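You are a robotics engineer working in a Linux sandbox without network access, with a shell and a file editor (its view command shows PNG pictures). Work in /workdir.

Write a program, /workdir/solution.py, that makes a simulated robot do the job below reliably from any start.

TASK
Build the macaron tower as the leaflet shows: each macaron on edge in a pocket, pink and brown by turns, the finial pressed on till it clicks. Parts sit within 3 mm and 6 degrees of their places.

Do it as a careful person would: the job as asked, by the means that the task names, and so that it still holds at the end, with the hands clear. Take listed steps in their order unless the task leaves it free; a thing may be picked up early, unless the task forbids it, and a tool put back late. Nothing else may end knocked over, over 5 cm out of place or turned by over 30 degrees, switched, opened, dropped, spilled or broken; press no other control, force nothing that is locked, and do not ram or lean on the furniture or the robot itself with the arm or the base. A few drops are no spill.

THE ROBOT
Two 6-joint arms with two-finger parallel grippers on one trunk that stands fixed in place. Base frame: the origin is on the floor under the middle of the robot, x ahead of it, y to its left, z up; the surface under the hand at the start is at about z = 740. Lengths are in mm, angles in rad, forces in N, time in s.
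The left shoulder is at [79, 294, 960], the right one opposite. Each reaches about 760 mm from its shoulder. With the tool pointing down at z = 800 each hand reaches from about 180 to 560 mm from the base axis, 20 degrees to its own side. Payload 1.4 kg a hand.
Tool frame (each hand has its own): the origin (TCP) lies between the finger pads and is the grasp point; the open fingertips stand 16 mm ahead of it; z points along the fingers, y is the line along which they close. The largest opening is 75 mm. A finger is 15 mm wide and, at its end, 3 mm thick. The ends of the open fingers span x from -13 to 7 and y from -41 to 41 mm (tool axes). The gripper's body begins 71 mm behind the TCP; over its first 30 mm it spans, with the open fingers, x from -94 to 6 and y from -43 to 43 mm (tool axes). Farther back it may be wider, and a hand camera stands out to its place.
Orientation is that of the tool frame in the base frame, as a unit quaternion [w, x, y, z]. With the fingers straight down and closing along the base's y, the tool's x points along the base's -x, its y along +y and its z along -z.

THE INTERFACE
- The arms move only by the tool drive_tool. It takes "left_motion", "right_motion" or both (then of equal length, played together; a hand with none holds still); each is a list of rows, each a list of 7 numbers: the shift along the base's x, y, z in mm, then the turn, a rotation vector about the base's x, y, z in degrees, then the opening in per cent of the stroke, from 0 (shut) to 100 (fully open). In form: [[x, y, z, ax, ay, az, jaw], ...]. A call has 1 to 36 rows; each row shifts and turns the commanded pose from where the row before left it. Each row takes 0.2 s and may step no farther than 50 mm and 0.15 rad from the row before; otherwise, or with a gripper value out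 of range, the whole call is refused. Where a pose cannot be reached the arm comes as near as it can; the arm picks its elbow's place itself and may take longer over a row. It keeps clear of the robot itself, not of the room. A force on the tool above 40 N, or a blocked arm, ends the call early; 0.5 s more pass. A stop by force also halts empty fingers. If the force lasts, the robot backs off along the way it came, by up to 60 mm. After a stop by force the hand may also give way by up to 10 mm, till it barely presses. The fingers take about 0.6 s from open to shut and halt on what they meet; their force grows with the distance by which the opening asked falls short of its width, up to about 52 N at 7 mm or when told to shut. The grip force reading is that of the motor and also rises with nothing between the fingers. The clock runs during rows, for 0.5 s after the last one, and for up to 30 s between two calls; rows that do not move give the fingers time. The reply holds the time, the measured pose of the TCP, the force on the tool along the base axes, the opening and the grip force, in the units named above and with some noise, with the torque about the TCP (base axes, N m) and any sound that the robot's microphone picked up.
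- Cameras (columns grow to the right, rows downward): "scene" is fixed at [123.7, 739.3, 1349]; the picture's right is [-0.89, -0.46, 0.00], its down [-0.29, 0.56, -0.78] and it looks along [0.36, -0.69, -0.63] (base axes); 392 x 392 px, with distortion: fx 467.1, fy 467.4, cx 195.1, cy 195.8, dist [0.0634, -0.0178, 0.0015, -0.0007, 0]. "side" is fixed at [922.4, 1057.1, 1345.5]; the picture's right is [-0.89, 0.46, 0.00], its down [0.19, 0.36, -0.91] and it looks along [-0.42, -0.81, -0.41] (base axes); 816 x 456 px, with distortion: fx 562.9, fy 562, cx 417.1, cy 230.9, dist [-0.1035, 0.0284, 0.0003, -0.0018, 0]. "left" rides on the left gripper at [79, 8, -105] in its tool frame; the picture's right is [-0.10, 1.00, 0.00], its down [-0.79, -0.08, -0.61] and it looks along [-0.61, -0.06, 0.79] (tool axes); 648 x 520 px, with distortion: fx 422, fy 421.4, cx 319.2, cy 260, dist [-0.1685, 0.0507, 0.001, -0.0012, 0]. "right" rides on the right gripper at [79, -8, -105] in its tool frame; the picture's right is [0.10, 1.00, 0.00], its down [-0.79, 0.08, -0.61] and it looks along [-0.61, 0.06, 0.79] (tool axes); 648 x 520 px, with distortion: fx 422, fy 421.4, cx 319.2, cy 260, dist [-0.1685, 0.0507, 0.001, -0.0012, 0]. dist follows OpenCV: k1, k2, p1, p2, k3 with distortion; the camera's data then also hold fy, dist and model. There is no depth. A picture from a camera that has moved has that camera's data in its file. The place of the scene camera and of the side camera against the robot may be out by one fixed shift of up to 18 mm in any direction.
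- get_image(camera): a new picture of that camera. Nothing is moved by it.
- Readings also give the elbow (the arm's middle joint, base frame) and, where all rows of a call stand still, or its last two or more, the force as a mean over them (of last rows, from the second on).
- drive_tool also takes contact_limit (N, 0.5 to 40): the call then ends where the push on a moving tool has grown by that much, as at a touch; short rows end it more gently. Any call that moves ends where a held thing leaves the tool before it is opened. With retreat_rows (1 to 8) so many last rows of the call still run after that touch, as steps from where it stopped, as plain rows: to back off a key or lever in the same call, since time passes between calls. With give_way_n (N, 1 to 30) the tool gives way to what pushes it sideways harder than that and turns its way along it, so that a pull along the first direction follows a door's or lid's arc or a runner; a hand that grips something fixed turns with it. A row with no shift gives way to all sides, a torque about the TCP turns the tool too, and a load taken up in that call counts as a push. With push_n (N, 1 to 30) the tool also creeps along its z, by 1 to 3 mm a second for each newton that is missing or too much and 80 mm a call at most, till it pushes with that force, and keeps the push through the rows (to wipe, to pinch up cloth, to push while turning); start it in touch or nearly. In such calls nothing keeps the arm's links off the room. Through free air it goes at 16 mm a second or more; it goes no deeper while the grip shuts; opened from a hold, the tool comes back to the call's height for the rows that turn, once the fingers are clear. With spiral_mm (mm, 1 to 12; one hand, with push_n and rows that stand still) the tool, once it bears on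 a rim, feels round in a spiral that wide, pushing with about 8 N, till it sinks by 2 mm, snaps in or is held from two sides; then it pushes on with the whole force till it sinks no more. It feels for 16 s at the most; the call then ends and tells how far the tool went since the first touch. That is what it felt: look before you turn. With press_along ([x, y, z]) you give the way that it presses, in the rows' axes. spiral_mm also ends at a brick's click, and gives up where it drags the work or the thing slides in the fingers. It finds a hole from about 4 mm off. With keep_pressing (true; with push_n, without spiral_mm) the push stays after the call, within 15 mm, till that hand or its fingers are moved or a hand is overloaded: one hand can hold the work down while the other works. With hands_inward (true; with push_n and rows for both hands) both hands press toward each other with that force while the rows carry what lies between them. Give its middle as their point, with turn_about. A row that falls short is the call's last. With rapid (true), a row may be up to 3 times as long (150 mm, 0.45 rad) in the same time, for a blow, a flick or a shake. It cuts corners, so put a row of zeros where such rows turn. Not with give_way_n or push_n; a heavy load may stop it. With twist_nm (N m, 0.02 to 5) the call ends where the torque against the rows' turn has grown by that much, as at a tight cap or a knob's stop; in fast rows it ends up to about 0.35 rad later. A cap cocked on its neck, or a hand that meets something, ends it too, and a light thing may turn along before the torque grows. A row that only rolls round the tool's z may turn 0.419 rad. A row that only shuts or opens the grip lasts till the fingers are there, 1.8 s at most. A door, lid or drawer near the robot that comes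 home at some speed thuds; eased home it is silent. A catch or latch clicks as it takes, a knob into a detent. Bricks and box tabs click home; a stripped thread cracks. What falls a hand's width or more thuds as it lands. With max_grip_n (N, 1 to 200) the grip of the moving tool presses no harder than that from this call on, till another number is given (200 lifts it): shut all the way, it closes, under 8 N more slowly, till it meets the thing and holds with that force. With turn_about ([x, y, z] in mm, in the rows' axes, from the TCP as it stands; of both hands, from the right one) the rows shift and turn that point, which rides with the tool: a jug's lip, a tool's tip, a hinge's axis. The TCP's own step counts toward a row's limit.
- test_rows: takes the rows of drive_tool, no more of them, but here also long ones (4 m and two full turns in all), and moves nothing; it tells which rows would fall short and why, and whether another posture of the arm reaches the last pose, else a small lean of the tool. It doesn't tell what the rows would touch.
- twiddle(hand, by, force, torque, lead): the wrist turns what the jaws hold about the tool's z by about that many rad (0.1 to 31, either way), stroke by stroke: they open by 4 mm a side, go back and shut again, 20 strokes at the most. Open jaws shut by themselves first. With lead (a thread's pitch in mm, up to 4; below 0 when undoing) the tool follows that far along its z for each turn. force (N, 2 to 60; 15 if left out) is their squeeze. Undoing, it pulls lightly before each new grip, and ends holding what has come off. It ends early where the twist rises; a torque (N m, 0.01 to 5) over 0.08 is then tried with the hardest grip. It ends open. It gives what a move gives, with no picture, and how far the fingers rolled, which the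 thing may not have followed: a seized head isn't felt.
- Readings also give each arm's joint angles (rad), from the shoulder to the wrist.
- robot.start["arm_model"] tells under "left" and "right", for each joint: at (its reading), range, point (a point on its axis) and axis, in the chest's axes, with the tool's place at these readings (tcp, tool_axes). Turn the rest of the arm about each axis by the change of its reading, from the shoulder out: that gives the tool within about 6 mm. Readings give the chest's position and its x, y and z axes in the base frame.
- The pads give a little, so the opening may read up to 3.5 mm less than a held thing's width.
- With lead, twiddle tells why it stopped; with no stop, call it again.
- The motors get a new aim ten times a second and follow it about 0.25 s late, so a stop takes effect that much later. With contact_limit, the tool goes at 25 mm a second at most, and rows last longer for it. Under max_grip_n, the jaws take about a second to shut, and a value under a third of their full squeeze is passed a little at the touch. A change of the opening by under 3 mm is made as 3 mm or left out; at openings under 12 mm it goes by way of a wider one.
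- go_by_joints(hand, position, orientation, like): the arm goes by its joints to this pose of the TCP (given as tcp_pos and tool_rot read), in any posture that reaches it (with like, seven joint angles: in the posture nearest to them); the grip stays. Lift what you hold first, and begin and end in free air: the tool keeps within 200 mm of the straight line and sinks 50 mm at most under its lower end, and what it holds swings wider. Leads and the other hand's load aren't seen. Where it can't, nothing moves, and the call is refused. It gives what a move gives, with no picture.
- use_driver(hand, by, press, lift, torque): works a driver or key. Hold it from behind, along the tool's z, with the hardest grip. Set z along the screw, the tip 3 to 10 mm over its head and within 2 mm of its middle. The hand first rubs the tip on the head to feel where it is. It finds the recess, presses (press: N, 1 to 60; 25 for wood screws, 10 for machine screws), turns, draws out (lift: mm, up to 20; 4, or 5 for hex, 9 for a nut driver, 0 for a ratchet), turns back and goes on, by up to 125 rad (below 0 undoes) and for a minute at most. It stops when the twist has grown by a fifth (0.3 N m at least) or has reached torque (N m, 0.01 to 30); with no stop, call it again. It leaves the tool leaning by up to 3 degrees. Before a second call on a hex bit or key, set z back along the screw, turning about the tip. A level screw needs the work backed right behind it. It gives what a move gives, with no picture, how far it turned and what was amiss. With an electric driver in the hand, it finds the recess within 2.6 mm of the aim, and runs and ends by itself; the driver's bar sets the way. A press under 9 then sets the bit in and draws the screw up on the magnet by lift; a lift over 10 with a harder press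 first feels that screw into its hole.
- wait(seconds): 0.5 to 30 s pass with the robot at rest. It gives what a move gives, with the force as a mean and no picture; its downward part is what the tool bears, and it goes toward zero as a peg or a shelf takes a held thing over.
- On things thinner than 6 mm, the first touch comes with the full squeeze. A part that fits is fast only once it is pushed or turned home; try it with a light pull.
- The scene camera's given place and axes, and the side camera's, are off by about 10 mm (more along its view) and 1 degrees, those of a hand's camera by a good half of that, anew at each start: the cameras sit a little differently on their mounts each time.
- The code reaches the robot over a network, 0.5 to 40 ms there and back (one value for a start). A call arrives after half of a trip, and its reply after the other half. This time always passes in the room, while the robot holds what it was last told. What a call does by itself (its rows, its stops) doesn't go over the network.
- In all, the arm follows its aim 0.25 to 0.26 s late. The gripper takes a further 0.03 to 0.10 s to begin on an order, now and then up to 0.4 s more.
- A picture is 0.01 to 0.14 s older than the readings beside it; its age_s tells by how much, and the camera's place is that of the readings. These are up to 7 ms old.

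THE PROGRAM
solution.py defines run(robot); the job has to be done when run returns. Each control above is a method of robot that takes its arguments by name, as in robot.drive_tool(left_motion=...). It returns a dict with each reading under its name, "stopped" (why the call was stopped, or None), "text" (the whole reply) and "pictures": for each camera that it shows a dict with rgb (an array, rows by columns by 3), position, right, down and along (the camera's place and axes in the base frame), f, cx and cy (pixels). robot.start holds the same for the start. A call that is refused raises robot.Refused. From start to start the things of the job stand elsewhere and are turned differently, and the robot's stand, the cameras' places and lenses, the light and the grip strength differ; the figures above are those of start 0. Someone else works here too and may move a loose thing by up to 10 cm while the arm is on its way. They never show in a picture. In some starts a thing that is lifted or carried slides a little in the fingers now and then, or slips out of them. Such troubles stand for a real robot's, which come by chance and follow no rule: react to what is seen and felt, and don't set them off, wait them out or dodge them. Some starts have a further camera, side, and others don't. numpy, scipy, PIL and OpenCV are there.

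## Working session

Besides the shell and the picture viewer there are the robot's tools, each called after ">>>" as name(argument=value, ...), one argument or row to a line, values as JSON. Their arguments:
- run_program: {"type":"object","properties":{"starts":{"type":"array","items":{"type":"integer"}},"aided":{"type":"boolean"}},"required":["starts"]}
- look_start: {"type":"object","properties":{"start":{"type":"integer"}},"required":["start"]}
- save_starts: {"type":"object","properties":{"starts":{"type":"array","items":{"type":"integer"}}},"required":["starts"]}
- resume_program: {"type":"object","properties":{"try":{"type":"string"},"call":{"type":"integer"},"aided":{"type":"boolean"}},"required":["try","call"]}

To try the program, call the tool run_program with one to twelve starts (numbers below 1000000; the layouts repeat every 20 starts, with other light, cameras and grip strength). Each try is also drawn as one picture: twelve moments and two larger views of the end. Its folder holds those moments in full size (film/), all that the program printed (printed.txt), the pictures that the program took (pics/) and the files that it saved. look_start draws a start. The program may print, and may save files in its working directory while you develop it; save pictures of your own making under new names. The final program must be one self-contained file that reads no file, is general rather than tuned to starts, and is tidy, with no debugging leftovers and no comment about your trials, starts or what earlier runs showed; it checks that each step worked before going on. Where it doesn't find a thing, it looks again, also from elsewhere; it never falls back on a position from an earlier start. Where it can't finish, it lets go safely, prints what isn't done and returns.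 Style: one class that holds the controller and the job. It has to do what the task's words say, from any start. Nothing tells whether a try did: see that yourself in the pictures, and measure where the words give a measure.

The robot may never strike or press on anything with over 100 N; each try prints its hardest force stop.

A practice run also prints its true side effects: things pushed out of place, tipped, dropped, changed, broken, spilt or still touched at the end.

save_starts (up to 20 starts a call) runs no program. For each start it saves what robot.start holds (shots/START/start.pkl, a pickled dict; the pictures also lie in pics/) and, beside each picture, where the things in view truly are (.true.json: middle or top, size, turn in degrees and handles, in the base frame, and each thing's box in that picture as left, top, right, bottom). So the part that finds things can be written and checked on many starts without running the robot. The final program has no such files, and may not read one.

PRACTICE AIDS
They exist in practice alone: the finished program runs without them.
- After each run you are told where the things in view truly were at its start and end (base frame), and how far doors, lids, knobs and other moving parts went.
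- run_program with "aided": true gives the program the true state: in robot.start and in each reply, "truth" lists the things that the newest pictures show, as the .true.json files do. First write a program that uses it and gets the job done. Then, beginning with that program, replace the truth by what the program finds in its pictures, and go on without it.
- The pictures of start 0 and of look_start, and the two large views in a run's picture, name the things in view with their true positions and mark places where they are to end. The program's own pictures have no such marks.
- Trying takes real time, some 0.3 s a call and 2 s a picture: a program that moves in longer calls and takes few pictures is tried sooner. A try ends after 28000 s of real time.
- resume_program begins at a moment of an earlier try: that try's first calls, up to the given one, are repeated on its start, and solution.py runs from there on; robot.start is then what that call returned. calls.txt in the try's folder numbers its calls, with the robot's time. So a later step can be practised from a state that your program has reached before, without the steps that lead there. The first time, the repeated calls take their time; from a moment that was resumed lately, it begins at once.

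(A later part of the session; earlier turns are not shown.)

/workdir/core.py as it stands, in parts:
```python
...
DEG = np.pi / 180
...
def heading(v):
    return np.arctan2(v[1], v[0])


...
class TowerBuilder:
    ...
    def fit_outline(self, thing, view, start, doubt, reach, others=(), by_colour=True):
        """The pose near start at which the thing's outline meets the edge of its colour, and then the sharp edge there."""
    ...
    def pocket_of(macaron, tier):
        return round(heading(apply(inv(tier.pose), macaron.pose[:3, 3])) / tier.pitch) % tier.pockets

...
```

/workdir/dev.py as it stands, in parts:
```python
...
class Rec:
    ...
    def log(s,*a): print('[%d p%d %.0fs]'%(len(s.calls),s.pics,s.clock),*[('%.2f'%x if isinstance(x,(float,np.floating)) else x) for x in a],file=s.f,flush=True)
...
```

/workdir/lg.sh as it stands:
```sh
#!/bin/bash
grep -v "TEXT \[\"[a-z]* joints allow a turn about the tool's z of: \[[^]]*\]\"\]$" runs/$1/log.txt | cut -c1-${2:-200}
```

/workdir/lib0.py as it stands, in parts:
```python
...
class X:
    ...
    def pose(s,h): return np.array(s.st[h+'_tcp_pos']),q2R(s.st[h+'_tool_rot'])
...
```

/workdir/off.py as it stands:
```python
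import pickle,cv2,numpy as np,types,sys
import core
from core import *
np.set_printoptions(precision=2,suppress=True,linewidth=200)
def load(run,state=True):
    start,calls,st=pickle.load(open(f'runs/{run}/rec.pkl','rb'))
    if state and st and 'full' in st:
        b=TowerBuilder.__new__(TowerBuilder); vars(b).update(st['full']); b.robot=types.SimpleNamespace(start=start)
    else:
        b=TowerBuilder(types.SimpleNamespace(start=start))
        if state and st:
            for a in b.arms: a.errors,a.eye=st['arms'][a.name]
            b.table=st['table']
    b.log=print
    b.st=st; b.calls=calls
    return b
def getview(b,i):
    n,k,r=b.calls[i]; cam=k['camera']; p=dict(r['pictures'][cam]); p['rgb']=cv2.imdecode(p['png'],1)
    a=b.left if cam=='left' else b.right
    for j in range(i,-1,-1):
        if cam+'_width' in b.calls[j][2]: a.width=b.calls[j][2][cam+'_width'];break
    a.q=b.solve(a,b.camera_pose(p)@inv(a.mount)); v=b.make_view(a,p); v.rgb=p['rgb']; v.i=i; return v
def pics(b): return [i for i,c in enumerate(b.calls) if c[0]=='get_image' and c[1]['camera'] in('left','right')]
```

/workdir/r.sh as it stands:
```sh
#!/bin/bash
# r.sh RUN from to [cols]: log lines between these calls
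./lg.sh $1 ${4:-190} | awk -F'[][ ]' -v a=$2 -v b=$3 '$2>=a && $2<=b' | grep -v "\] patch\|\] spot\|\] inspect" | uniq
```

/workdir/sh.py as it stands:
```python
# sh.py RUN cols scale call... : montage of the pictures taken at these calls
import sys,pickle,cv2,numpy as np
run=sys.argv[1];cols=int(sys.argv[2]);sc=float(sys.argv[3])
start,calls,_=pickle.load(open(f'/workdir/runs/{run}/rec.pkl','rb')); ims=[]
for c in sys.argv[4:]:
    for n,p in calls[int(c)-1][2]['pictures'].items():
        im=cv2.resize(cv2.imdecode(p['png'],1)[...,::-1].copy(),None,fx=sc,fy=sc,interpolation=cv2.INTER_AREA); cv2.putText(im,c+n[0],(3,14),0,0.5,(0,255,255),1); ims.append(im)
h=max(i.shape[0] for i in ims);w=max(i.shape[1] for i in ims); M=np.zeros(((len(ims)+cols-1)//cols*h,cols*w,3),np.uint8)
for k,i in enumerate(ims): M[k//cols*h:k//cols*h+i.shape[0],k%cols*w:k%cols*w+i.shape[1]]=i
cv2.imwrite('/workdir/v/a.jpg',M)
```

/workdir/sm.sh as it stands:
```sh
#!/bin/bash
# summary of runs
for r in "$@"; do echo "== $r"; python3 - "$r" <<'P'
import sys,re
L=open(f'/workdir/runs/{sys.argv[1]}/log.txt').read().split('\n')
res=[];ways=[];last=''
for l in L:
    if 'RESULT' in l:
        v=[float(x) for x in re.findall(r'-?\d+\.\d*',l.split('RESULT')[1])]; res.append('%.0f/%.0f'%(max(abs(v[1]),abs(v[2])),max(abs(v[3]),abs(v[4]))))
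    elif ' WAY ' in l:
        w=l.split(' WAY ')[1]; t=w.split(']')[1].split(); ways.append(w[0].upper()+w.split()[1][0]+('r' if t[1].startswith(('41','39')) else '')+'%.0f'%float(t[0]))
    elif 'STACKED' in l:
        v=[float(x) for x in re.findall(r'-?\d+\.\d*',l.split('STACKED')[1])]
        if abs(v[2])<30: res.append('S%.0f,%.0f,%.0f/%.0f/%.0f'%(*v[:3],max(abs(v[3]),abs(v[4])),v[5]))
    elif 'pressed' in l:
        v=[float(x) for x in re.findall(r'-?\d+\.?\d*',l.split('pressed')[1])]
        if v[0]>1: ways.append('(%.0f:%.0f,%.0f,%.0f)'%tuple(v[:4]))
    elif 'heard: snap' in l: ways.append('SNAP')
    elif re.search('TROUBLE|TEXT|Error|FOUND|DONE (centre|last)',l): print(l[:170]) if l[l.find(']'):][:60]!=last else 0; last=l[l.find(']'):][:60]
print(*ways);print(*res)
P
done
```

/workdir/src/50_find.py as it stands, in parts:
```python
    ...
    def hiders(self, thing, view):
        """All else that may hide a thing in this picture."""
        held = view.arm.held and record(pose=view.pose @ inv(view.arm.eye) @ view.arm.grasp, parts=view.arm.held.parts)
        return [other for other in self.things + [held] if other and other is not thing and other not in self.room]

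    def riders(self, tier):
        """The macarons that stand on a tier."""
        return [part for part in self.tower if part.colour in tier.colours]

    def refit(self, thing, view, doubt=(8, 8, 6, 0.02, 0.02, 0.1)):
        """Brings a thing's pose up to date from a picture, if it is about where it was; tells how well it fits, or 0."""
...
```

```bash
cd /workdir; ls runs/039_start77 runs/039_start72; ./r.sh 039_start77 330 620 200 | grep -v "refit\|held" | head -120
```

```text
runs/039_start72:
calls.txt
ck_centre_60.pkl
ck_large_224.pkl
ck_overm_234.pkl
ck_stackm_246.pkl
ck_survey_49.pkl
film
film.png
log.txt
pics
printed.txt
rec.pkl
solution.py

runs/039_start77:
calls.txt
ck_centre_60.pkl
ck_crown_560.pkl
ck_large_227.pkl
ck_last_569.pkl
ck_medium_398.pkl
ck_overf_546.pkl
ck_overm_239.pkl
ck_overs_408.pkl
ck_small_484.pkl
ck_stackm_269.pkl
ck_stacks_420.pkl
ck_survey_49.pkl
film
film.png
log.txt
pics
printed.txt
rec.pkl
solution.py
[332 p75 585s] examine green macaron [(91, 0.91), (43, 0.39), (50, 0.46)]
[332 p75 585s] RESULT [-0.59 -0.34  0.25] [ 0.38 -0.2 ]
[332 p75 585s] WAY right green macaron [ 277.15 -274.82  763.4 ] 0.88 22.00 [ 0.3   0.24  2.51  0.46  1.59 -1.22] [0.61 0.78 1.21 0.98 1.69 0.36] False False
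[339 p76 600s] took green macaron [ 0.37  1.52 -0.21  0.07 -0.06  0.17] 20.80 5.80
[352 p79 617s] examine green macaron [(91, 0.91), (44, 0.41), (47, 0.43)]
[352 p79 617s] RESULT [-1.56 -0.64 -0.09] [ 0.52 -0.87]
[352 p79 617s] WAY right green macaron [ 333.49 -273.62  763.57] 0.69 22.00 [ 0.24  0.41  2.26  0.56  1.58 -1.28] [ 0.83  0.87  1.06  1.17  1.52 -0.45] False False
[359 p80 630s] took green macaron [-0.51 -0.65 -1.68  0.04  0.16 -0.22] 21.30 3.20
[372 p83 647s] examine green macaron [(96, 0.98), (50, 0.46), (45, 0.42)]
[372 p83 647s] RESULT [ 0.27 -2.46 -0.58] [ 0.46 -0.16]
[372 p83 647s] WAY right green macaron [ 332.61 -207.89  763.02] 0.20 22.00 [ 0.46  0.45  2.18  0.57  1.59 -1.06] [0.59 0.74 1.31 1.17 1.58 1.41] False False
[379 p84 659s] took green macaron [ 0.63  1.24 -0.19  0.02  0.03  0.12] 21.30 5.30
[392 p87 678s] examine green macaron [(93, 0.94), (48, 0.46), (55, 0.51)]
[392 p87 678s] RESULT [-0.62 -1.08 -1.45] [-0.09 -0.14]
[394 p88 684s] examine green macaron [(61, 0.92), (28, 0.51), (46, 0.79)]
[394 p88 684s] RESULT [-0.06 -1.89  0.64] [-0.93 -3.3 ]
[394 p88 684s] examine green macaron [(72, 0.95), (42, 0.89), (41, 0.59)]
[394 p88 684s] RESULT [ 1.06  0.87 -1.09] [0.32 0.22]
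[394 p88 684s] examine green macaron [(45, 0.83), (15, 0.34), (29, 0.55)]
[394 p88 684s] examine green macaron [(87, 0.88), (44, 0.41), (51, 0.46)]
[394 p88 684s] RESULT [-0.3  -1.41 -0.34] [1.7  0.23]
[394 p88 684s] examine green macaron [(98, 1.0), (47, 0.44), (45, 0.42)]
[394 p88 684s] RESULT [-0.29 -2.85 -0.46] [-0.16  0.4 ]
[394 p88 684s] examine green macaron [(105, 0.97), (79, 0.72), (34, 0.37)]
[394 p88 684s] RESULT [-0.15 -1.24 -1.46] [0.74 0.04]
[396 p89 689s] examine green macaron [(39, 1.0), (38, 0.95), (23, 0.66)]
[398 p90 694s] examine green macaron [(89, 0.91), (50, 0.46), (49, 0.47)]
[398 p90 694s] RESULT [-0.78 -0.11  0.23] [-1.35  0.95]
[398 p90 694s] DONE medium [426.32  25.1  769.23]
[398 p90 694s] STACKED [ -71.11 -222.28 -135.67] [0.02 0.36] 19.60
[398 p90 694s] WAY right small tier [ 542.63 -177.06  744.15] 3.97 22.00 [ 0.4   0.97  1.25  0.92  1.84 -1.76] [ 0.86  0.68  1.21  1.19  1.81 -2.01] False False
[405 p91 707s] took small tier [ 0.27  0.02 -1.34 -0.11  0.15  0.03] 20.80 60.00
[406 p91 710s] TEXT ['right hand out of reach, approached as far as the arm can: row 13 (row 13: joint 6 at its end (1 is at the shoulder); short by 5.0 mm and 0.035 rad)']
[416 p93 721s] pressed 7 [ 0.63 -0.53 -0.17 -0.06 -0.08 -0.54] [2.9, 3.8, 7.0] 20.80
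[417 p93 722s] pressed 1 [ 0.39 -0.54  0.56 -0.1  -0.31 -0.43] [-0.3, -0.8, -1.1] 20.80
[420 p94 726s] STACKED [ 0.14 -0.7  -0.21] [-0.38  0.02] -0.53
[420 p94 726s] DONE stacks [425.21  22.72 767.95]
[420 p94 726s] WAY right yellow macaron [ 388.09 -205.91  764.76] 4.06 41.00 [0.26 0.53 2.02 0.48 1.63 0.31] [ 0.7   0.71  1.12  1.18  1.56 -0.06] False False
[428 p95 744s] took yellow macaron [ 0.69  1.35 -1.2   0.13 -0.03 -0.16] 39.50 6.20
[441 p98 760s] examine yellow macaron [(106, 0.96), (66, 0.64), (43, 0.55)]
[441 p98 760s] RESULT [-2.69 -0.31 -2.65] [-2.01  0.73]
[441 p98 760s] WAY right yellow macaron [ 389.87 -272.42  763.58] 3.70 22.00 [ 0.2   0.56  2.    0.67  1.58 -1.31] [ 0.58  0.74  1.12  0.96  1.23 -0.63] False False
[448 p99 772s] took yellow macaron [-0.38 -0.62  0.19 -0.06  0.23 -0.21] 21.30 4.80
[461 p102 788s] examine yellow macaron [(99, 0.97), (39, 0.35), (42, 0.4)]
[461 p102 788s] RESULT [-0.95  3.54 -0.53] [ 0.04 -0.05]
[461 p102 788s] WAY right yellow macaron [ 385.59 -137.7   765.3 ] 2.66 22.00 [ 0.5   0.63  1.84  0.69  1.47 -1.01] [0.8  0.78 1.01 1.07 1.77 0.54] False False
[468 p103 800s] took yellow macaron [ 0.9  -0.07 -1.12  0.   -0.08  0.12] 21.30 6.10
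[482 p106 822s] examine yellow macaron [(103, 0.99), (34, 0.31), (54, 0.49)]
[482 p106 822s] RESULT [-0.84  0.49 -0.06] [ 0.9  -0.23]
[484 p107 826s] examine yellow macaron [(84, 0.95), (51, 0.58), (45, 0.48)]
[484 p107 826s] RESULT [-2.18  2.66 -1.4 ] [-1.4   0.09]
[484 p107 826s] examine yellow macaron [(59, 0.98), (44, 0.98), (30, 0.7)]
[484 p107 826s] RESULT [ 1.18  1.82 -1.21] [-4.64 -1.63]
[484 p107 826s] examine yellow macaron [(71, 0.93), (51, 0.53), (47, 0.52)]
[484 p107 826s] RESULT [-0.58  0.65 -0.42] [0.15 0.03]
[484 p107 826s] DONE small [426.22  25.05 768.37]
[484 p107 826s] WAY right finial [ 645.04 -311.23  748.95] 12.75 23.50 [-0.03  0.96  1.5  -0.04  1.6   0.07] [ 1.11  1.11  1.36  1.25  2.21 -0.75] False False
[491 p108 868s] took finial [ 1.45  0.7  -0.12 -0.03 -0.1   0.06] 22.90 14.90
[499 p111 883s] rival 0.70 gold [ 683.59 -328.25  749.  ] 88.39 0.89
[499 p111 883s] rival 0.50 yellow [ 659.52 -339.69  761.48] 48.50 0.46
[499 p111 883s] STUDIED [ 625.3  -306.27  760.15] [] []
[499 p111 883s] WAY right finial [ 683.59 -328.25  749.  ] 13.33 40.69 [-0.03  1.28  0.76  0.54  1.72  0.11] [0.92 0.55 2.1  0.18 1.62 0.15] False False
[506 p112 923s] took finial [ 1.94 -0.54 -1.02 -0.21 -0.4   0.25] 40.60 12.90
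[516 p114 940s] WAY left finial [280.39   0.75 756.2 ] 11.80 23.50 [ 0.87  0.44  2.56 -0.59  1.34 -0.22] [-0.19  1.05  1.45  0.87  0.78  1.29] False False
[524 p115 993s] took finial [-1.4  -0.37  0.12 -0.13 -0.07  0.02] 22.90 14.90
[534 p117 1012s] WAY left finial [479.44 230.46 757.55] 8.35 23.50 [ 0.16  0.68  1.85  0.25  1.48 -0.19] [ 0.66  0.55  1.23  1.01  1.56 -0.01] False False
[541 p118 1028s] took finial [ 0.4   0.67 -0.14  0.2   0.01  0.01] 22.90 15.70
[552 p120 1041s] pressed 7 [-0.1  -0.13  1.1  -0.08  0.05 -0.05] [5.4, -4.7, 5.8] 22.60
[553 p120 1043s] pressed 15.00 [ 1.4  -1.66 -1.18 -1.43 -1.81 -0.15] [2.8, -0.4, 14.5] 22.60
[554 p120 1044s] pressed 30 [ 0.27  0.05 -7.59 -1.06 -1.45 -0.11] [-3.1, 2.4, 25.1] 22.60
[555 p120 1045s] pressed 1 [ 0.04  0.14 -0.23  0.45  0.47 -0.1 ] [-7.0, 5.3, 0.9] 22.60
[556 p120 1047s] pressed 15.00 [ 0.29 -0.07 -2.48 -1.14 -1.66 -0.09] [-2.1, -0.2, 14.9] 22.60
[557 p120 1048s] TEXT ['heard: snap']
[557 p120 1048s] pressed 30 [-3.85  3.6  -8.99 -0.65 -0.99 -0.18] [-1.8, 1.8, 25.8] 22.60
[558 p120 1049s] pressed 1 [ 0.53  0.36 -1.04  0.37  0.5  -0.23] [-5.8, 4.0, 0.2] 22.60
[560 p120 1053s] DONE crown [424.45  26.19 768.2 ]
[562 p121 1055s] examine yellow macaron [(85, 0.99), (30, 0.31), (42, 0.49)]
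[562 p121 1055s] RESULT [-3.02  3.02 -0.52] [0.09 0.22]
[562 p121 1055s] examine yellow macaron [(44, 1.0), (9, 0.82), (24, 0.59)]
[562 p121 1055s] examine yellow macaron [(91, 1.0), (49, 0.49), (35, 0.38)]
[562 p121 1055s] RESULT [-1.19 -2.53 -1.09] [-0.34  1.04]
[564 p122 1058s] examine yellow macaron [(40, 0.95), (7, 0.98), (19, 0.55)]
[566 p123 1062s] examine yellow macaron [(22, 1.0), (6, 1.0), (19, 0.87)]
[569 p124 1073s] examine yellow macaron [(36, 0.97), (21, 0.84), (21, 0.6)]
[569 p124 1073s] DONE last [430.71  22.02 769.81]
```

```bash
cd /workdir; ls runs/039_start77/film; cat runs/039_start77/printed.txt | head -30; ls runs | tail -30; ls runs/039* -d
```

```text
00_0s.png
01_42s.png
02_74s.png
03_133s.png
04_175s.png
05_252s.png
06_315s.png
07_434s.png
08_554s.png
09_760s.png
10_916s.png
11_1078s.png
BUILT
033_start7
033_start9
034_start60
034_start61
034_start62
034_start63
034_start64
034_start65
034_start66
034_start67
034_start68
034_start69
034_start70
034_start71
035_start66
036_start66
037_start37
038_start37
039_start72
039_start73
039_start74
039_start75
039_start76
039_start77
039_start78
039_start79
039_start82
039_start83
039_start86
039_start88
runs/039_start72
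runs/039_start73
runs/039_start74
runs/039_start75
runs/039_start76
runs/039_start77
runs/039_start78
runs/039_start79
runs/039_start82
runs/039_start83
runs/039_start86
runs/039_start88
```

View /workdir/runs/039_start77/film.png

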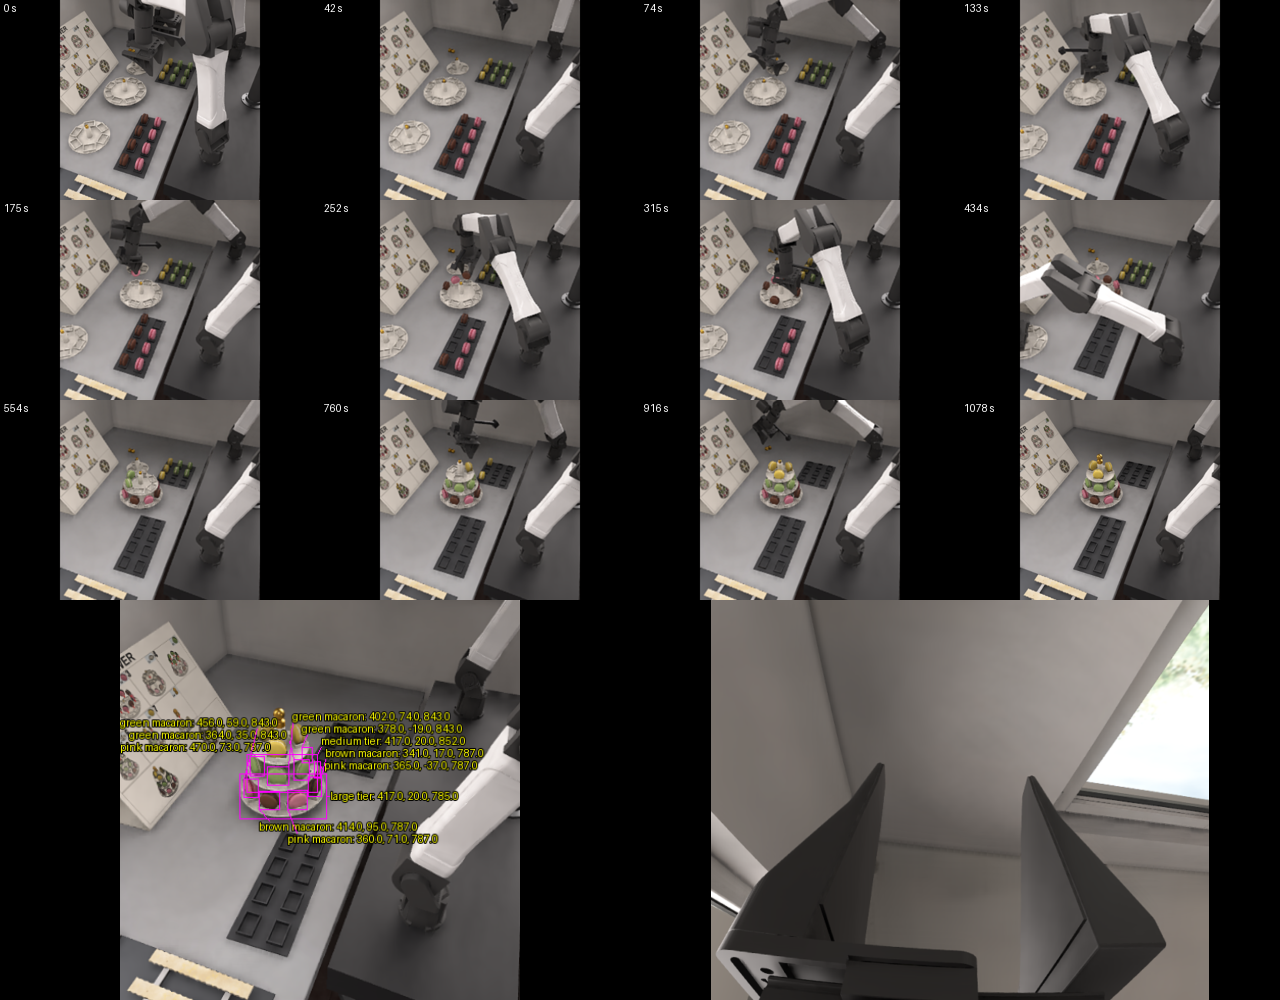

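```bash
cd /workdir; export OMP_NUM_THREADS=1; cat t72.py | head -20; ./r.sh 039_start77 269 332 200 | grep -v "refit\|held" | head -40; cat > t78.py <<'E'
from off import *
b=load('039_start77'); b.log=lambda *a:0
med=b.tiers[1]
gs=[p for p in b.tower if p.colour=='green']
for g in gs: print(heading(g.pose[:3,3]-med.pose[:3,3])/DEG, g.pose[:3,3])
print(pics(b)[60:])
E
python3 t78.py
```

```text
import sys,pickle,time,itertools
from core import *
np.set_printoptions(precision=2,suppress=True,linewidth=200)
def ck(f):
    b=TowerBuilder.__new__(TowerBuilder); vars(b).update(pickle.load(open('/workdir/runs/'+f,'rb'))); b.log=print
    return b
if __name__=='__main__':
  for f in sys.argv[1:]:
    b=ck(f); tier=b.tiers[2]; fin=b.loose('gold')[0]
    goal=tier.pose @ shift(0, 0, b.COLUMN_TOP + b.FINIAL / 2)
    print(f,goal[:3,3],goal[:3,2],fin.pose[:3,3],fin.pose[:3,2],b.table, len(b.shunned))
    for arm in b.arms:
        print(arm.name,arm.errors[:6], norm((goal[:3,3]-arm.base)[:2]))
        for g in b.grasps(fin,True):
            h=b.holds(arm,fin,goal,g,30,30)
            if h and g.dislike==0:
                fh=b.free_hold(arm,fin,goal,g.width+6,[copy(o) for o in h])
                print('  ',np.arctan2(g.pose[0,2],g.pose[2,2])/DEG,len(h),round(h[0].cost,1),h[0].postures[0],fh and round(fh.cost,1))
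    for rest in b.rests(fin):
        w=b.plan([fin],goal,rest,60,30); print(rest[:3,3],rest[:3,2],w and w.cost)
[269 p63 480s] STACKED [ 0.67 -0.57  0.73] [ 0.1  -0.09] 0.24
[269 p63 480s] DONE stackm [424.32  22.69 767.94]
[269 p63 480s] WAY left green macaron [ 274.35 -142.6   764.49] 1.99 22.00 [ 1.12  0.98  1.19  0.77  1.44 -0.41] [0.44 0.92 1.05 1.13 1.29 1.8 ] False False
[276 p64 493s] took green macaron [ 0.43 -1.04 -0.97 -0.25 -0.08  0.08] 21.30 2.80
[289 p67 511s] examine green macaron [(77, 0.88), (44, 0.44), (32, 0.34)]
[289 p67 511s] RESULT [-0.16 -1.17  0.36] [ 0.72 -0.27]
[289 p67 511s] WAY left green macaron [ 330.63 -141.17  764.75] 2.56 22.00 [ 1.02  1.11  0.93  0.91  1.42 -0.51] [ 0.53  0.75  1.28  0.89  1.5  -0.21] False False
[298 p68 531s] took green macaron [ 0.7  -0.3  -2.2  -0.04 -0.13  0.05] 21.30 4.50
[311 p71 547s] examine green macaron [(99, 0.99), (30, 0.28), (40, 0.37)]
[311 p71 547s] RESULT [-0.26  0.35 -0.61] [-0.27 -0.25]
[311 p71 547s] WAY right green macaron [ 275.79 -208.8   765.67] 2.24 22.00 [ 0.55  0.32  2.38  0.52  1.58 -0.98] [0.84 0.86 1.09 0.92 1.78 0.57] False False
[319 p72 567s] took green macaron [-0.27  0.01 -1.21  0.08  0.05  0.35] 21.30 5.20
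[332 p75 585s] examine green macaron [(91, 0.91), (43, 0.39), (50, 0.46)]
[332 p75 585s] RESULT [-0.59 -0.34  0.25] [ 0.38 -0.2 ]
[332 p75 585s] WAY right green macaron [ 277.15 -274.82  763.4 ] 0.88 22.00 [ 0.3   0.24  2.51  0.46  1.59 -1.22] [0.61 0.78 1.21 0.98 1.69 0.36] False False
-15.331879286332734 [483.05   7.86 848.04]
48.000351777916116 [466.48  64.19 846.91]
-75.65971912534046 [442.78 -30.93 847.31]
164.02348398584553 [375.01  38.14 844.55]
-135.3391362262901 [389.78 -16.19 845.6 ]
107.57491442185321 [411.99  76.63 845.18]
[250, 259, 268, 270, 277, 281, 288, 291, 299, 303, 310, 313, 320, 324, 331, 333, 340, 344, 351, 353, 360, 364, 371, 373, 380, 384, 391, 393, 395, 397, 399, 406, 410, 419, 422, 429, 433, 440, 442, 449, 453, 460, 462, 470, 474, 481, 483, 485, 494, 496, 498, 500, 508, 515, 518, 526, 533, 535, 543, 546, 561, 563, 565, 568]
```

```bash
cd /workdir; export OMP_NUM_THREADS=1; python3 sh.py 039_start77 3 0.66 352 394 420 441 461 484 562 564 566; cat > t78.py <<'E'
from off import *
b=load('039_start77'); b.log=lambda *a:0
med=b.tiers[1]; sm=b.tiers[2]
g=[p for p in b.tower if p.colour=='green'][3]
for i in [351,371,391,393,395,397,410,419,429,433,440,449,453,460,470,474,481,483,543,546,561,563,565,568]:
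    v=getview(b,i)
    seat=b.seat(med,b.pocket_of(g,med))
    hid=[o for o in b.tower if o is not g and (i>415 or o is not sm and o.colour not in('yellow','gold'))]
    ok=b.refit(sm if i>415 else med,v)
    seat=b.seat(med,b.pocket_of(g,med))
    f=b.fit_outline(g,v,seat,np.repeat([4,0.1],3),6,hid)
    o=inv(seat)@f.pose
    print(i+1,v.arm.name,round(float(ok),2),int(f.support),int(f.count),round(float(f.share),2),o[:3,3],o[:2,2]/DEG)
E
python3 t78.py
```

```text
352 right 0.0 48 95 0.52 [ 1.04  1.06 -0.28] [-0.23  1.66]
372 right 0.0 97 99 0.98 [-1.19 -1.62  0.97] [-1.2   0.32]
392 right 0.98 107 108 0.99 [-0.6  -1.94 -0.76] [-2.05 -0.14]
394 right 1.0 97 97 1.0 [ 0.18 -2.82 -0.61] [-0.21  0.37]
396 right 1.0 87 94 0.93 [-0.57 -2.51 -0.14] [1.24 0.7 ]
398 right 1.0 91 108 0.84 [ 0.25 -2.1  -0.88] [ 1.32 -0.24]
411 right 0.78 19 65 0.31 [ 0.38 -1.52 -0.23] [0.35 0.78]
420 right 0.61 0 0 0.0 [0. 0. 0.] [0. 0.]
430 right 0.0 55 55 1.0 [ 1.01 -4.89  0.78] [-1.1  -0.04]
434 right 0.0 60 61 0.98 [-0.05 -5.38  0.88] [-1.08 -0.04]
441 right 0.0 57 57 1.0 [ 1.33 -3.86  0.46] [-0.06 -0.88]
450 right 0.66 0 0 0.0 [0. 0. 0.] [ 0. -0.]
454 right 0.69 0 0 0.0 [-0.  0.  0.] [-0. -0.]
461 right 0.9 0 0 0.0 [-0.  0.  0.] [-0.  0.]
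471 right 0.76 0 0 0.0 [0. 0. 0.] [-0. -0.]
475 right 0.8 16 16 1.0 [-1.22 -2.48 -0.33] [ 0.81 -1.67]
482 right 1.0 0 0 0.0 [0. 0. 0.] [ 0. -0.]
484 right 0.97 77 85 0.91 [-1.11 -2.94 -0.4 ] [ 0.04 -1.42]
544 left 1.0 0 0 0.0 [-0.  0.  0.] [-0. -0.]
547 left 0.94 0 0 0.0 [-0.  0.  0.] [ 0. -0.]
562 left 0.92 57 72 0.79 [-1.99 -3.5   3.65] [-3.62  7.7 ]
564 left 0.89 57 70 0.81 [-0.39 -4.47  1.18] [-0.86  9.66]
566 left 0.93 55 68 0.81 [-0.21 -4.81  2.12] [-2.24  7.31]
569 right 0.93 81 89 0.91 [-1.6  -3.71  2.02] [-1.98  9.07]
```

View /workdir/v/a.jpg

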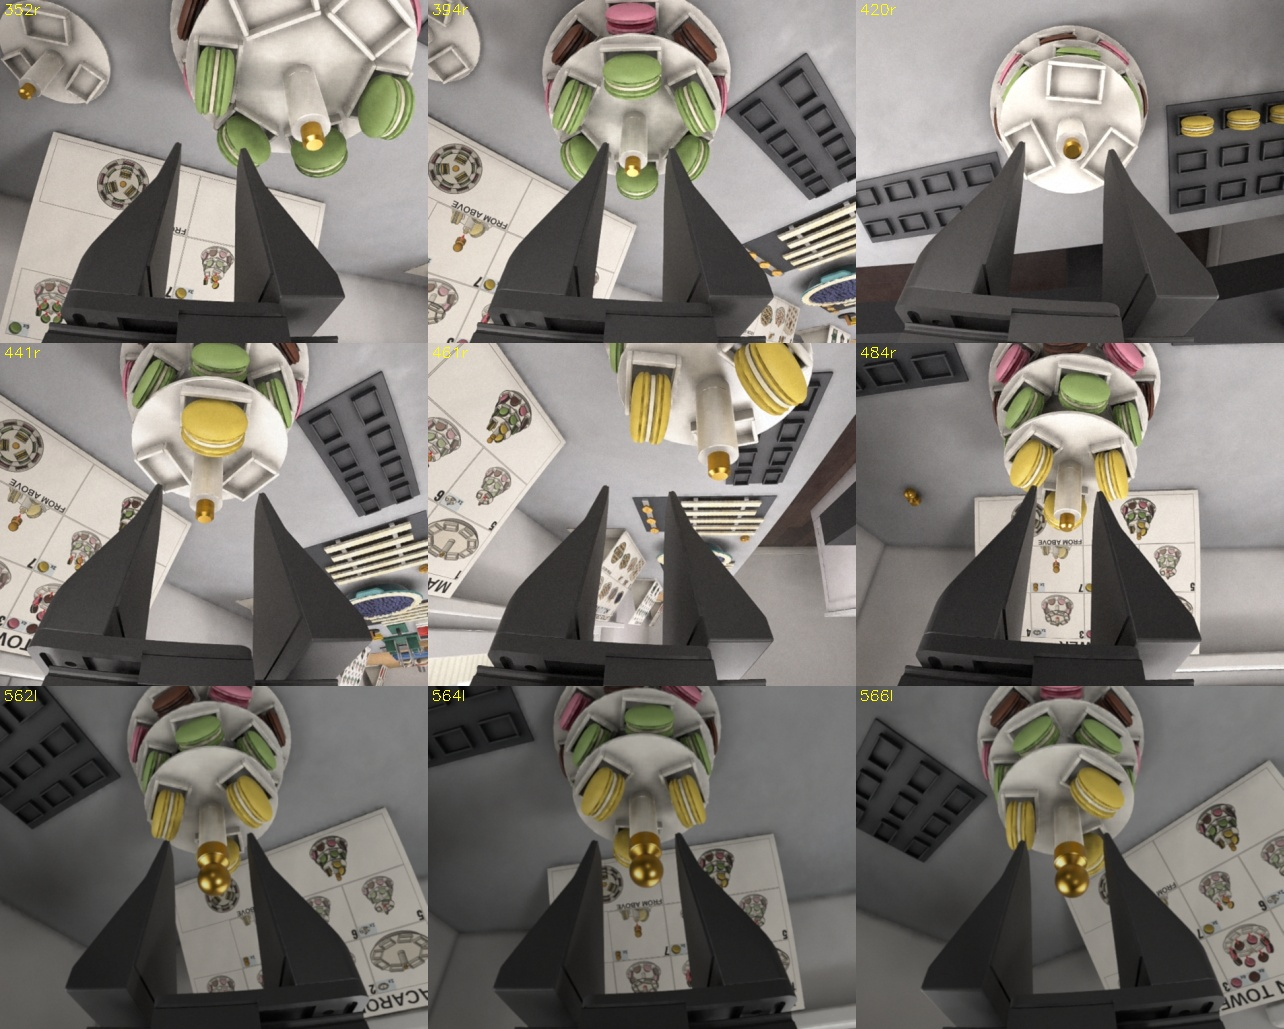

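```bash
cd /workdir; export OMP_NUM_THREADS=1; ./sm.sh 039_start{73,74,75,76,77,78,79,82,83,86,88} | grep -o "== .*\|(7:[^S]*SNAP" | sed 's/.*\((7:[^ ]* (15.*\)/\1/' ; cat > t79.py <<'E'
from off import *
import glob
for run in sys.argv[1:]:
    b=load(run); b.log=lambda *a:0
    n=int(glob.glob(f'runs/{run}/ck_crown_*')[0].split('_')[-1][:-4])
    out={}
    for i in [i for i in pics(b) if i>=n]:
        v=getview(b,i)
        b.refit(b.tiers[2],v)
        for tier in b.tiers:
            for g in b.riders(tier):
                k=b.pocket_of(g,tier); seat=b.seat(tier,k)
                f=b.fit_outline(g,v,seat,np.repeat([4,0.1],3),6,b.hiders(g,v))
                o=inv(seat)@f.pose
                out.setdefault(g.colour[0]+str(k),[])
                if f.support>40 and f.share>0.7: out[g.colour[0]+str(k)].append('%.0f/%.0f'%tuple(o[:2,2]/DEG))
    print(run,' '.join(k+':'+','.join(v) for k,v in sorted(out.items()) if v))
E
python3 t79.py 039_start{73,74,75,76,77,78,79,82,83,86,88}
```

```text
== 039_start73
(7:1,-1,2) Rg0 Rg0 Rg0 Rg0 Rg0 Rg1 Rgr10 Rs12 Rs0 (7:-0,-0,1) Ry0 Ry0 Ry0 Rf2 Rf11 Rf1 (7:1,-2,3) SNAP
== 039_start74
(7:-1,1,3) (15:-2,3,1) SNAP
== 039_start75
(7:0,-0,2) (15:3,1,-0) SNAP
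== 039_start76
(7:1,1,4) Lg0 Lg0 Lg0 Lg0 Lg1 Lg2 Ls6 (7:0,1,-0) Ly1 Ly1 Ly3 Rf9 Lf2 (7:4,2,14) (7:1,0,4) SNAP
== 039_start77
(7:-0,-0,1) (15:1,-2,-1) (30:0,0,-8) (15:0,-0,-2) SNAP
== 039_start78
(7:-1,0,3) (15:-0,-1,1) SNAP
== 039_start79
(7:1,2,-1) Rgr6 Rg1 Rg1 Rg0 Rg0 Rg0 Rs11 (7:4,2,12) (7:3,2,12) (7:3,2,12) (7:-0,0,1) Ry2 Ry1 Ry0 Rf14 Rf6 (7:-1,-1,3) SNAP
== 039_start82
(7:-0,1,3) (15:1,1,1) SNAP
== 039_start83
(7:0,-0,2) Lg1 Lg2 Lg3 Rg2 Rg1 Rg0 Rs9 (7:0,0,1) Ry5 Ry2 Ry2 Rf2 Rf15 Lf4 (7:-0,0,3) SNAP
== 039_start86
(7:-0,-1,-3) (15:4,-2,-9) SNAP
== 039_start88
(7:-1,1,1) (15:-1,-0,-1) SNAP
039_start73 g2:1/1,1/1 g3:4/1 p2:-1/3,6/-2 p4:0/9 y0:5/1,4/1 y1:-3/1 y2:-4/1,-5/2
039_start74 b1:0/1 b3:1/-1 g0:0/-0 g1:-3/0 g2:0/0 p2:-5/1 p4:2/1 y0:-1/-0 y1:-0/-0 y2:-0/-1
039_start75 b5:0/-2 b7:3/1 g0:1/0 g1:-4/-3 g3:1/1 g4:-1/0 g5:-1/-0,0/0 p2:0/0 p4:-3/4 y0:-2/1 y1:-0/0,-0/1 y2:-1/-0,0/0
039_start76 b1:3/0,9/-4 g1:0/-1 g2:-3/-0,-1/1 g3:0/-1 g4:-0/-1 p4:-2/-1 y0:0/-1 y1:-0/-0,-2/1 y2:-0/-0
039_start77 g1:-4/-0,-2/-1,-3/-2,-5/1 g2:-4/7,-4/7,-5/6,-3/8 g3:-3/-1,-4/-1,-1/0 p2:-4/-1,-1/1,-3/-1 y0:-2/-0,-4/-0,-1/0,-1/1 y2:-4/1,-3/0,-3/0,-4/2
039_start78 b3:-0/1 b5:1/2,-1/2 b7:-2/1 g0:-2/1 g4:-3/1 g5:-2/0,-1/2 p4:-1/1,-1/3 p6:0/0,1/1 y0:1/-0,-1/1 y1:-1/-1,-2/1 y2:-0/0
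039_start79 b7:1/0 g2:1/-0 g3:-1/0 p0:1/1 p6:6/-2 y0:-3/0 y1:-0/0 y2:0/-0
039_start82 b1:-0/3 b7:1/2 g0:-1/-0 g2:0/-0 g3:1/-0 g4:0/-0,-1/1 g5:2/1 p2:0/2 p4:1/3 y0:-3/-1,-0/-1 y1:-0/0 y2:-0/-0,-0/1
039_start83 b3:1/3 b5:-0/1 b7:-2/3,-4/3 g1:2/0,0/1,-2/1 g2:1/0,0/1,-1/1 g3:-2/-1,0/1,-0/2 g4:3/1 g5:1/2 p0:-6/1,-6/0,-3/0,8/-3 p6:1/2,1/2 y0:0/-1,0/-1,-2/-3,0/-1 y1:-2/-0,-2/-0,-6/6,-0/-0 y2:-0/0,-0/1,0/1,-2/0
039_start86 b1:-4/2 b7:-2/0,-0/1,-0/1 g0:2/-1 g1:-2/1 g2:-1/1,-1/1,-0/1,-0/0 g3:-3/0,-4/-1,-3/0 g4:5/4,0/0 p2:-2/-3 p4:1/0 p6:-1/3,-0/2 y0:-3/0,-1/0 y1:-1/0,-0/1,-0/1,0/-0 y2:0/-0,-0/-0,1/1
039_start88 b5:-4/0 b7:-4/-0,-2/-0 g0:0/-1 g1:1/-1,1/-0 g2:1/-1 p0:-2/-4 p6:-5/-4 y0:0/0 y1:-2/-0 y2:1/-1,1/0
```

```bash
cd /workdir; export OMP_NUM_THREADS=1; cat > t80.py <<'E'
import re,sys,glob,numpy as np
for d in sorted(glob.glob('runs/03[1-9]_*')):
    try: L=open(d+'/log.txt').read().split('\n')
    except: continue
    idx=[i for i,l in enumerate(L) if 'WAY' in l and 'finial' in l]
    if not idx: continue
    w=L[idx[-1]]; arr=re.findall(r'\[([^\]]*)\]',w); q=np.array([float(x) for x in arr[3].split()]); side=1 if ' left ' in w else -1
    lean=np.pi/2-(q[1]+q[2]-np.pi/2+q[3])
    out=[]
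    yaw=None
    for l in L[idx[-1]:]:
        if 'heard' in l and 'snap' in l: out.append('SNAP')
        if 'pressed' in l:
            v=[float(x) for x in re.findall(r'-?\d+\.?\d*',l.split('pressed')[1])]
            a=-q[0]*side if 0 else None
            az=-side*abs(q[0]); c,s=np.cos(az),np.sin(az)
            out.append('%d:(%.0f,%.0f,%.0f|%.0f)'%(v[0],v[1]*c+v[2]*s,-v[1]*s+v[2]*c,v[3],v[9]))
    if out: print(d[5:],'lean %.0f side %.0f'%(np.degrees(lean),np.degrees(q[4]-np.pi/2)),'w',w.split(']')[2].split()[1],*out)
E
python3 t80.py
```

```text
031_start47 lean 14 side 1 w 23.50 7:(-1,-1,4|8) 15:(-1,-1,2|16) SNAP 30:(-0,-1,-3|27) 1:(2,-1,3|5)
031_start48 lean -2 side -2 w 23.50 7:(0,1,2|6) 15:(2,4,-0|14) SNAP 30:(-3,3,-6|26) 1:(1,2,1|-2)
031_start51 lean 1 side -0 w 23.50 7:(-0,0,13|5) 1:(0,0,13|-1) 7:(0,1,2|12) 15:(1,1,1|15) SNAP 30:(-2,1,-6|26) 1:(0,1,2|-2)
031_start53 lean 1 side -1 w 23.50 7:(-0,-3,14|8) 1:(1,-1,14|2) 7:(1,-4,13|8) 1:(2,-1,14|-0) 7:(-1,-4,13|10) 1:(1,-2,14|4) 7:(3,-4,14|8) 1:(2,-2,15|0) 7:(-1,-2,13|9) 1:(0,-1,13|2) 7:(2,-3,14|8) 1:(1,-1,14|1) 7:(0,-4,14|9) 1:(1,-2,14|0) 7:(0,-4,3|9) 15:(0,-3,1|18) 30:(-1,-3,-4|26) 30:(-1,-3,-5|30) 30:(-1,-3,-6|29) SNAP 1:(1,1,2|-2)
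031_start54 lean 4 side 1 w 23.50 7:(-0,1,3|8) 15:(0,4,1|16) SNAP 30:(-3,3,-5|27) 1:(1,2,1|-1)
031_start56 lean 1 side -0 w 23.50 7:(0,1,2|8) SNAP 15:(-1,1,-0|17) 1:(0,0,1|-0)
031_start58 lean 3 side -2 w 23.50 7:(0,3,3|10) SNAP 15:(-0,2,1|17) 1:(0,2,2|1)
031_start59 lean 24 side -2 w 23.50 7:(1,0,2|5) SNAP 15:(-1,0,-1|17) 1:(-0,1,0|-1)
033_start11 lean 8 side 1 w 23.50 7:(-1,-0,1|5) 15:(-1,-1,-1|16) SNAP 30:(-5,-1,-6|28) 1:(-1,-0,-1|-1)
033_start7 lean 15 side 2 w 23.50 7:(-0,0,1|8) 15:(1,1,-0|16) SNAP 30:(-3,0,-5|27) 1:(2,1,0|0)
034_start60 lean 16 side -1 w 23.50 7:(-0,0,2|6) 15:(-0,-0,-0|17) SNAP 30:(-3,-0,-6|26) 1:(1,-1,0|0)
034_start61 lean 15 side 1 w 23.50 7:(-0,0,2|5) SNAP 15:(-0,-0,-0|12) 1:(1,-0,1|7)
034_start64 lean 14 side -2 w 23.50 7:(-1,0,2|6) SNAP 15:(-2,0,-1|15) 1:(-1,0,0|1)
034_start65 lean 2 side 1 w 23.50 7:(1,-1,12|13) 1:(2,-1,13|-2) 7:(-1,-0,2|10) SNAP 15:(-2,1,0|16) 1:(-1,1,1|-2)
034_start66 lean 15 side 2 w 23.50 7:(1,0,12|8) 1:(3,1,13|-4) 7:(3,2,11|4) 1:(3,2,11|5) 7:(-1,-1,13|9) 1:(2,-1,14|-4) 7:(-1,-0,2|11) SNAP 15:(-1,-1,0|10) 1:(-0,-1,1|3)
034_start67 lean 14 side -1 w 23.50 7:(-1,-0,3|9) 15:(1,0,1|15) SNAP 30:(-3,-0,-4|28) 1:(0,-0,1|1)
034_start68 lean -2 side -1 w 23.50 7:(0,1,3|9) SNAP 15:(0,1,1|15) 1:(1,1,2|-2)
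034_start69 lean 17 side 1 w 23.50 7:(1,-1,3|8) SNAP 15:(-0,-0,0|16) 1:(0,-0,2|-2)
034_start70 lean -0 side -0 w 23.50 7:(-0,2,3|8) SNAP 15:(-2,1,0|17) 1:(-0,1,2|1)
034_start71 lean 1 side -1 w 23.50 7:(-0,-1,3|7) 15:(0,-3,1|14) SNAP 30:(-3,-3,-5|26) 1:(0,-2,1|-2)
039_start73 lean 1 side -1 w 23.50 7:(-1,-1,3|9) SNAP 15:(-1,-1,1|16) 1:(1,-0,2|-1)
039_start74 lean 4 side -1 w 23.50 7:(0,1,3|8) 15:(0,3,1|15) SNAP 30:(-2,1,-5|27) 1:(2,1,1|-2)
039_start75 lean 2 side -2 w 23.50 7:(0,-0,2|4) 15:(1,3,-0|15) SNAP 30:(-2,2,-7|26) 1:(1,2,-0|0)
039_start76 lean 1 side -1 w 23.50 7:(3,3,14|9) 1:(2,1,15|-0) 7:(1,0,4|10) SNAP 15:(-0,1,2|18) 1:(1,0,3|1)
039_start77 lean 20 side -1 w 23.50 7:(0,-0,1|6) 15:(2,-0,-1|14) 30:(0,0,-8|25) 1:(-0,0,-0|1) 15:(0,0,-2|15) SNAP 30:(-5,0,-9|26) 1:(0,1,-1|0)
039_start78 lean 11 side -0 w 23.50 7:(-0,0,12|6) 1:(-0,0,12|-2) 7:(0,-1,13|12) 1:(1,-1,14|-2) 7:(-0,2,12|15) 1:(2,2,13|-2) 7:(-0,-0,13|12) 1:(1,0,14|-2) 7:(-1,1,3|12) 15:(-1,-1,1|16) SNAP 30:(-3,-1,-3|26) 1:(1,-1,2|-0)
039_start79 lean 15 side -1 w 23.50 7:(-1,0,3|10) SNAP 15:(-0,-0,0|16) 1:(1,1,2|-1)
039_start82 lean 21 side -3 w 23.50 7:(1,1,3|9) 15:(1,0,1|16) SNAP 30:(-3,1,-6|26) 1:(3,2,1|-0)
039_start83 lean 15 side -2 w 23.50 7:(-0,0,3|8) SNAP 15:(-2,0,0|15) 1:(-0,0,2|-2)
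039_start86 lean 5 side 6 w 23.50 7:(2,-3,14|6) 1:(2,-2,14|3) 7:(3,-4,12|8) 1:(3,-3,13|-2) 7:(2,-3,11|8) 1:(4,-2,12|-4) 7:(2,-4,8|10) 1:(2,-1,9|5) 7:(1,-3,10|9) 1:(2,-0,11|-3) 7:(4,-2,10|8) 1:(2,0,11|-4) 7:(-1,-1,-3|4) 15:(2,-4,-9|14) SNAP 30:(-3,-6,-14|27) 1:(1,-3,-8|1)
039_start88 lean 10 side -1 w 23.50 7:(-1,0,1|5) 15:(-1,-1,-1|15) SNAP 30:(-1,1,-6|25) 1:(3,-0,-0|0)
```

```bash
cd /workdir; export OMP_NUM_THREADS=1; ./r.sh 039_start72 325 470 230 | grep -v "refit\|rival" | head -50
```

```text
[327 p77 573s] examine green macaron [(88, 0.87), (43, 0.4), (44, 0.41)]
[327 p77 573s] RESULT [-0.01 -1.56  0.7 ] [-1.51  0.02]
[327 p77 573s] WAY right green macaron [ 209.61 -220.41  765.04] 7.64 41.00 [0.43 0.1  2.66 0.31 1.64 0.49] [ 0.97  0.67  1.4   0.97  1.6  -0.17] True False
[335 p78 590s] took green macaron [-0.22 -1.12 -0.27 -0.17 -0.02 -0.37] 41.00 3.10
[336 p78 593s] TEXT ['stopped in row 7 (right hand): the held thing left the tool; the commanded pose is now the measured one']
[336 p78 593s] TROUBLE the right arm was stopped: stopped in row 7 (right hand): the held thing left the tool; the commanded pose is now the measured one
[343 p81 609s] STUDIED [ 229.61 -205.14  761.5 ] [('g', [158.0, -216.0, 753.0], 1)] []
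[349 p84 628s] STUDIED [ 157.54 -216.27  753.  ] [('g', [157.0, -215.0, 754.0], 2)] []
[349 p84 628s] WAY left green macaron [ 210.79 -153.48  767.33] 5.66 41.00 [1.1  1.23 0.75 1.26 1.39 1.08] [ 1.01  0.63  1.54  1.08  1.71 -0.95] False False
[359 p85 660s] TROUBLE the left hand doesn't get down to the green macaron
[366 p88 682s] STUDIED [ 211.96 -156.58  774.38] [('g', [157.0, -215.0, 754.0], 2)] []
[372 p91 709s] STUDIED [ 157.4  -215.35  754.44] [('g', [158.0, -216.0, 754.0], 1)] []
[372 p91 709s] WAY right green macaron [ 211.56 -155.74  766.95] 7.96 41.00 [0.63 0.29 2.43 0.45 1.58 0.7 ] [ 0.98  0.81  1.17  1.18  1.63 -0.16] True False
[380 p92 744s] took green macaron [-0.35  0.09 -0.87 -0.01  0.05 -0.48] 40.50 7.00
[382 p93 750s] held green macaron 67 0.99 [-2.58  0.04 -0.48 -0.    0.48  0.29] 40.50
[386 p94 754s] held green macaron 66 0.97 [ 0.1   0.01 -0.17  0.1  -0.32 -0.05] 40.50
[393 p95 760s] examine green macaron [(97, 0.93), (64, 0.61), (41, 0.44)]
[393 p95 760s] RESULT [-0.24  0.3   0.5 ] [-1.13  0.42]
[393 p95 760s] TROUBLE no hand can bring a green macaron to its place
[399 p98 800s] STUDIED [ 158.26 -215.67  754.41] [('g', [157.0, -215.0, 754.0], 5), ('b', [143.0, 132.0, 770.0], 62)] []
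[406 p101 830s] STUDIED [143.32 132.45 770.29] [('g', [157.0, -215.0, 754.0], 5)] []
[406 p101 830s] TROUBLE no hand can bring a green macaron to its place
[412 p104 868s] STUDIED [ 157.43 -214.77  753.8 ] [('g', [158.0, -216.0, 753.0], 41)] []
[412 p104 868s] TROUBLE no hand can bring a green macaron to its place
[418 p107 904s] STUDIED [ 157.5  -216.45  752.94] [('g', [158.0, -215.0, 755.0], 4)] []
[418 p107 904s] TROUBLE no hand can bring a green macaron to its place
[424 p110 940s] STUDIED [ 157.78 -215.49  754.69] [('g', [158.0, -215.0, 753.0], 2), ('b', [144.0, 135.0, 767.0], 62)] []
[431 p113 971s] STUDIED [143.56 135.04 767.33] [('g', [158.0, -215.0, 753.0], 2)] []
[431 p113 971s] TROUBLE no hand can bring a green macaron to its place
[437 p116 1010s] STUDIED [ 157.85 -215.28  753.47] [('g', [159.0, -216.0, 755.0], 2), ('b', [144.0, 139.0, 770.0], 62)] []
[444 p119 1044s] STUDIED [144.39 138.65 770.04] [('g', [159.0, -216.0, 755.0], 2)] []
[444 p119 1044s] TROUBLE no hand can bring a green macaron to its place
[450 p122 1082s] STUDIED [ 158.6  -216.06  754.7 ] [('g', [158.0, -216.0, 754.0], 2)] []
[450 p122 1082s] TROUBLE no hand can bring a green macaron to its place
[456 p125 1118s] STUDIED [ 157.88 -216.    753.73] [('g', [158.0, -216.0, 755.0], 2)] []
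[456 p125 1118s] TROUBLE no hand can bring a green macaron to its place
[456 p125 1118s] Traceback (most recent call last):
```

```bash
cd /workdir; export OMP_NUM_THREADS=1; python3 sh.py 039_start72 3 0.66 339 341 343 351 362 366; cp v/a.jpg v/b.jpg; python3 - <<'E'
import pickle
s,c,_=pickle.load(open('/workdir/runs/039_start72/rec.pkl','rb'))
for i in range(349,360): print(i+1,c[i][0],c[i][2].get('left_tcp_pos'),c[i][2].get('left_wrist_force'),c[i][2].get('stopped'))
E
```

```text
350 drive_tool [388.5, 300.0, 1439.7] [-0.1, -0.6, -0.6] None
351 drive_tool [213.2, -154.1, 824.1] [-5.6, 11.2, 0.1] None
352 get_image None None None
353 drive_tool [213.5, -157.9, 812.8] [-3.0, 7.0, 0.6] None
354 drive_tool [212.9, -156.2, 799.9] [1.4, -2.0, 2.2] None
355 drive_tool [214.4, -157.2, 791.2] [-0.6, -0.8, 2.5] None
356 drive_tool [213.4, -155.7, 781.4] [5.1, -10.5, -0.9] None
357 drive_tool [216.2, -162.5, 789.0] [-5.5, 10.4, 1.0] None
358 drive_tool [211.5, -153.4, 782.0] [4.9, -11.6, -1.7] None
359 drive_tool [216.4, -162.9, 789.0] [-5.4, 10.7, 1.9] None
360 drive_tool [388.9, 301.4, 1435.8] [-0.7, -1.5, -4.0] None
```

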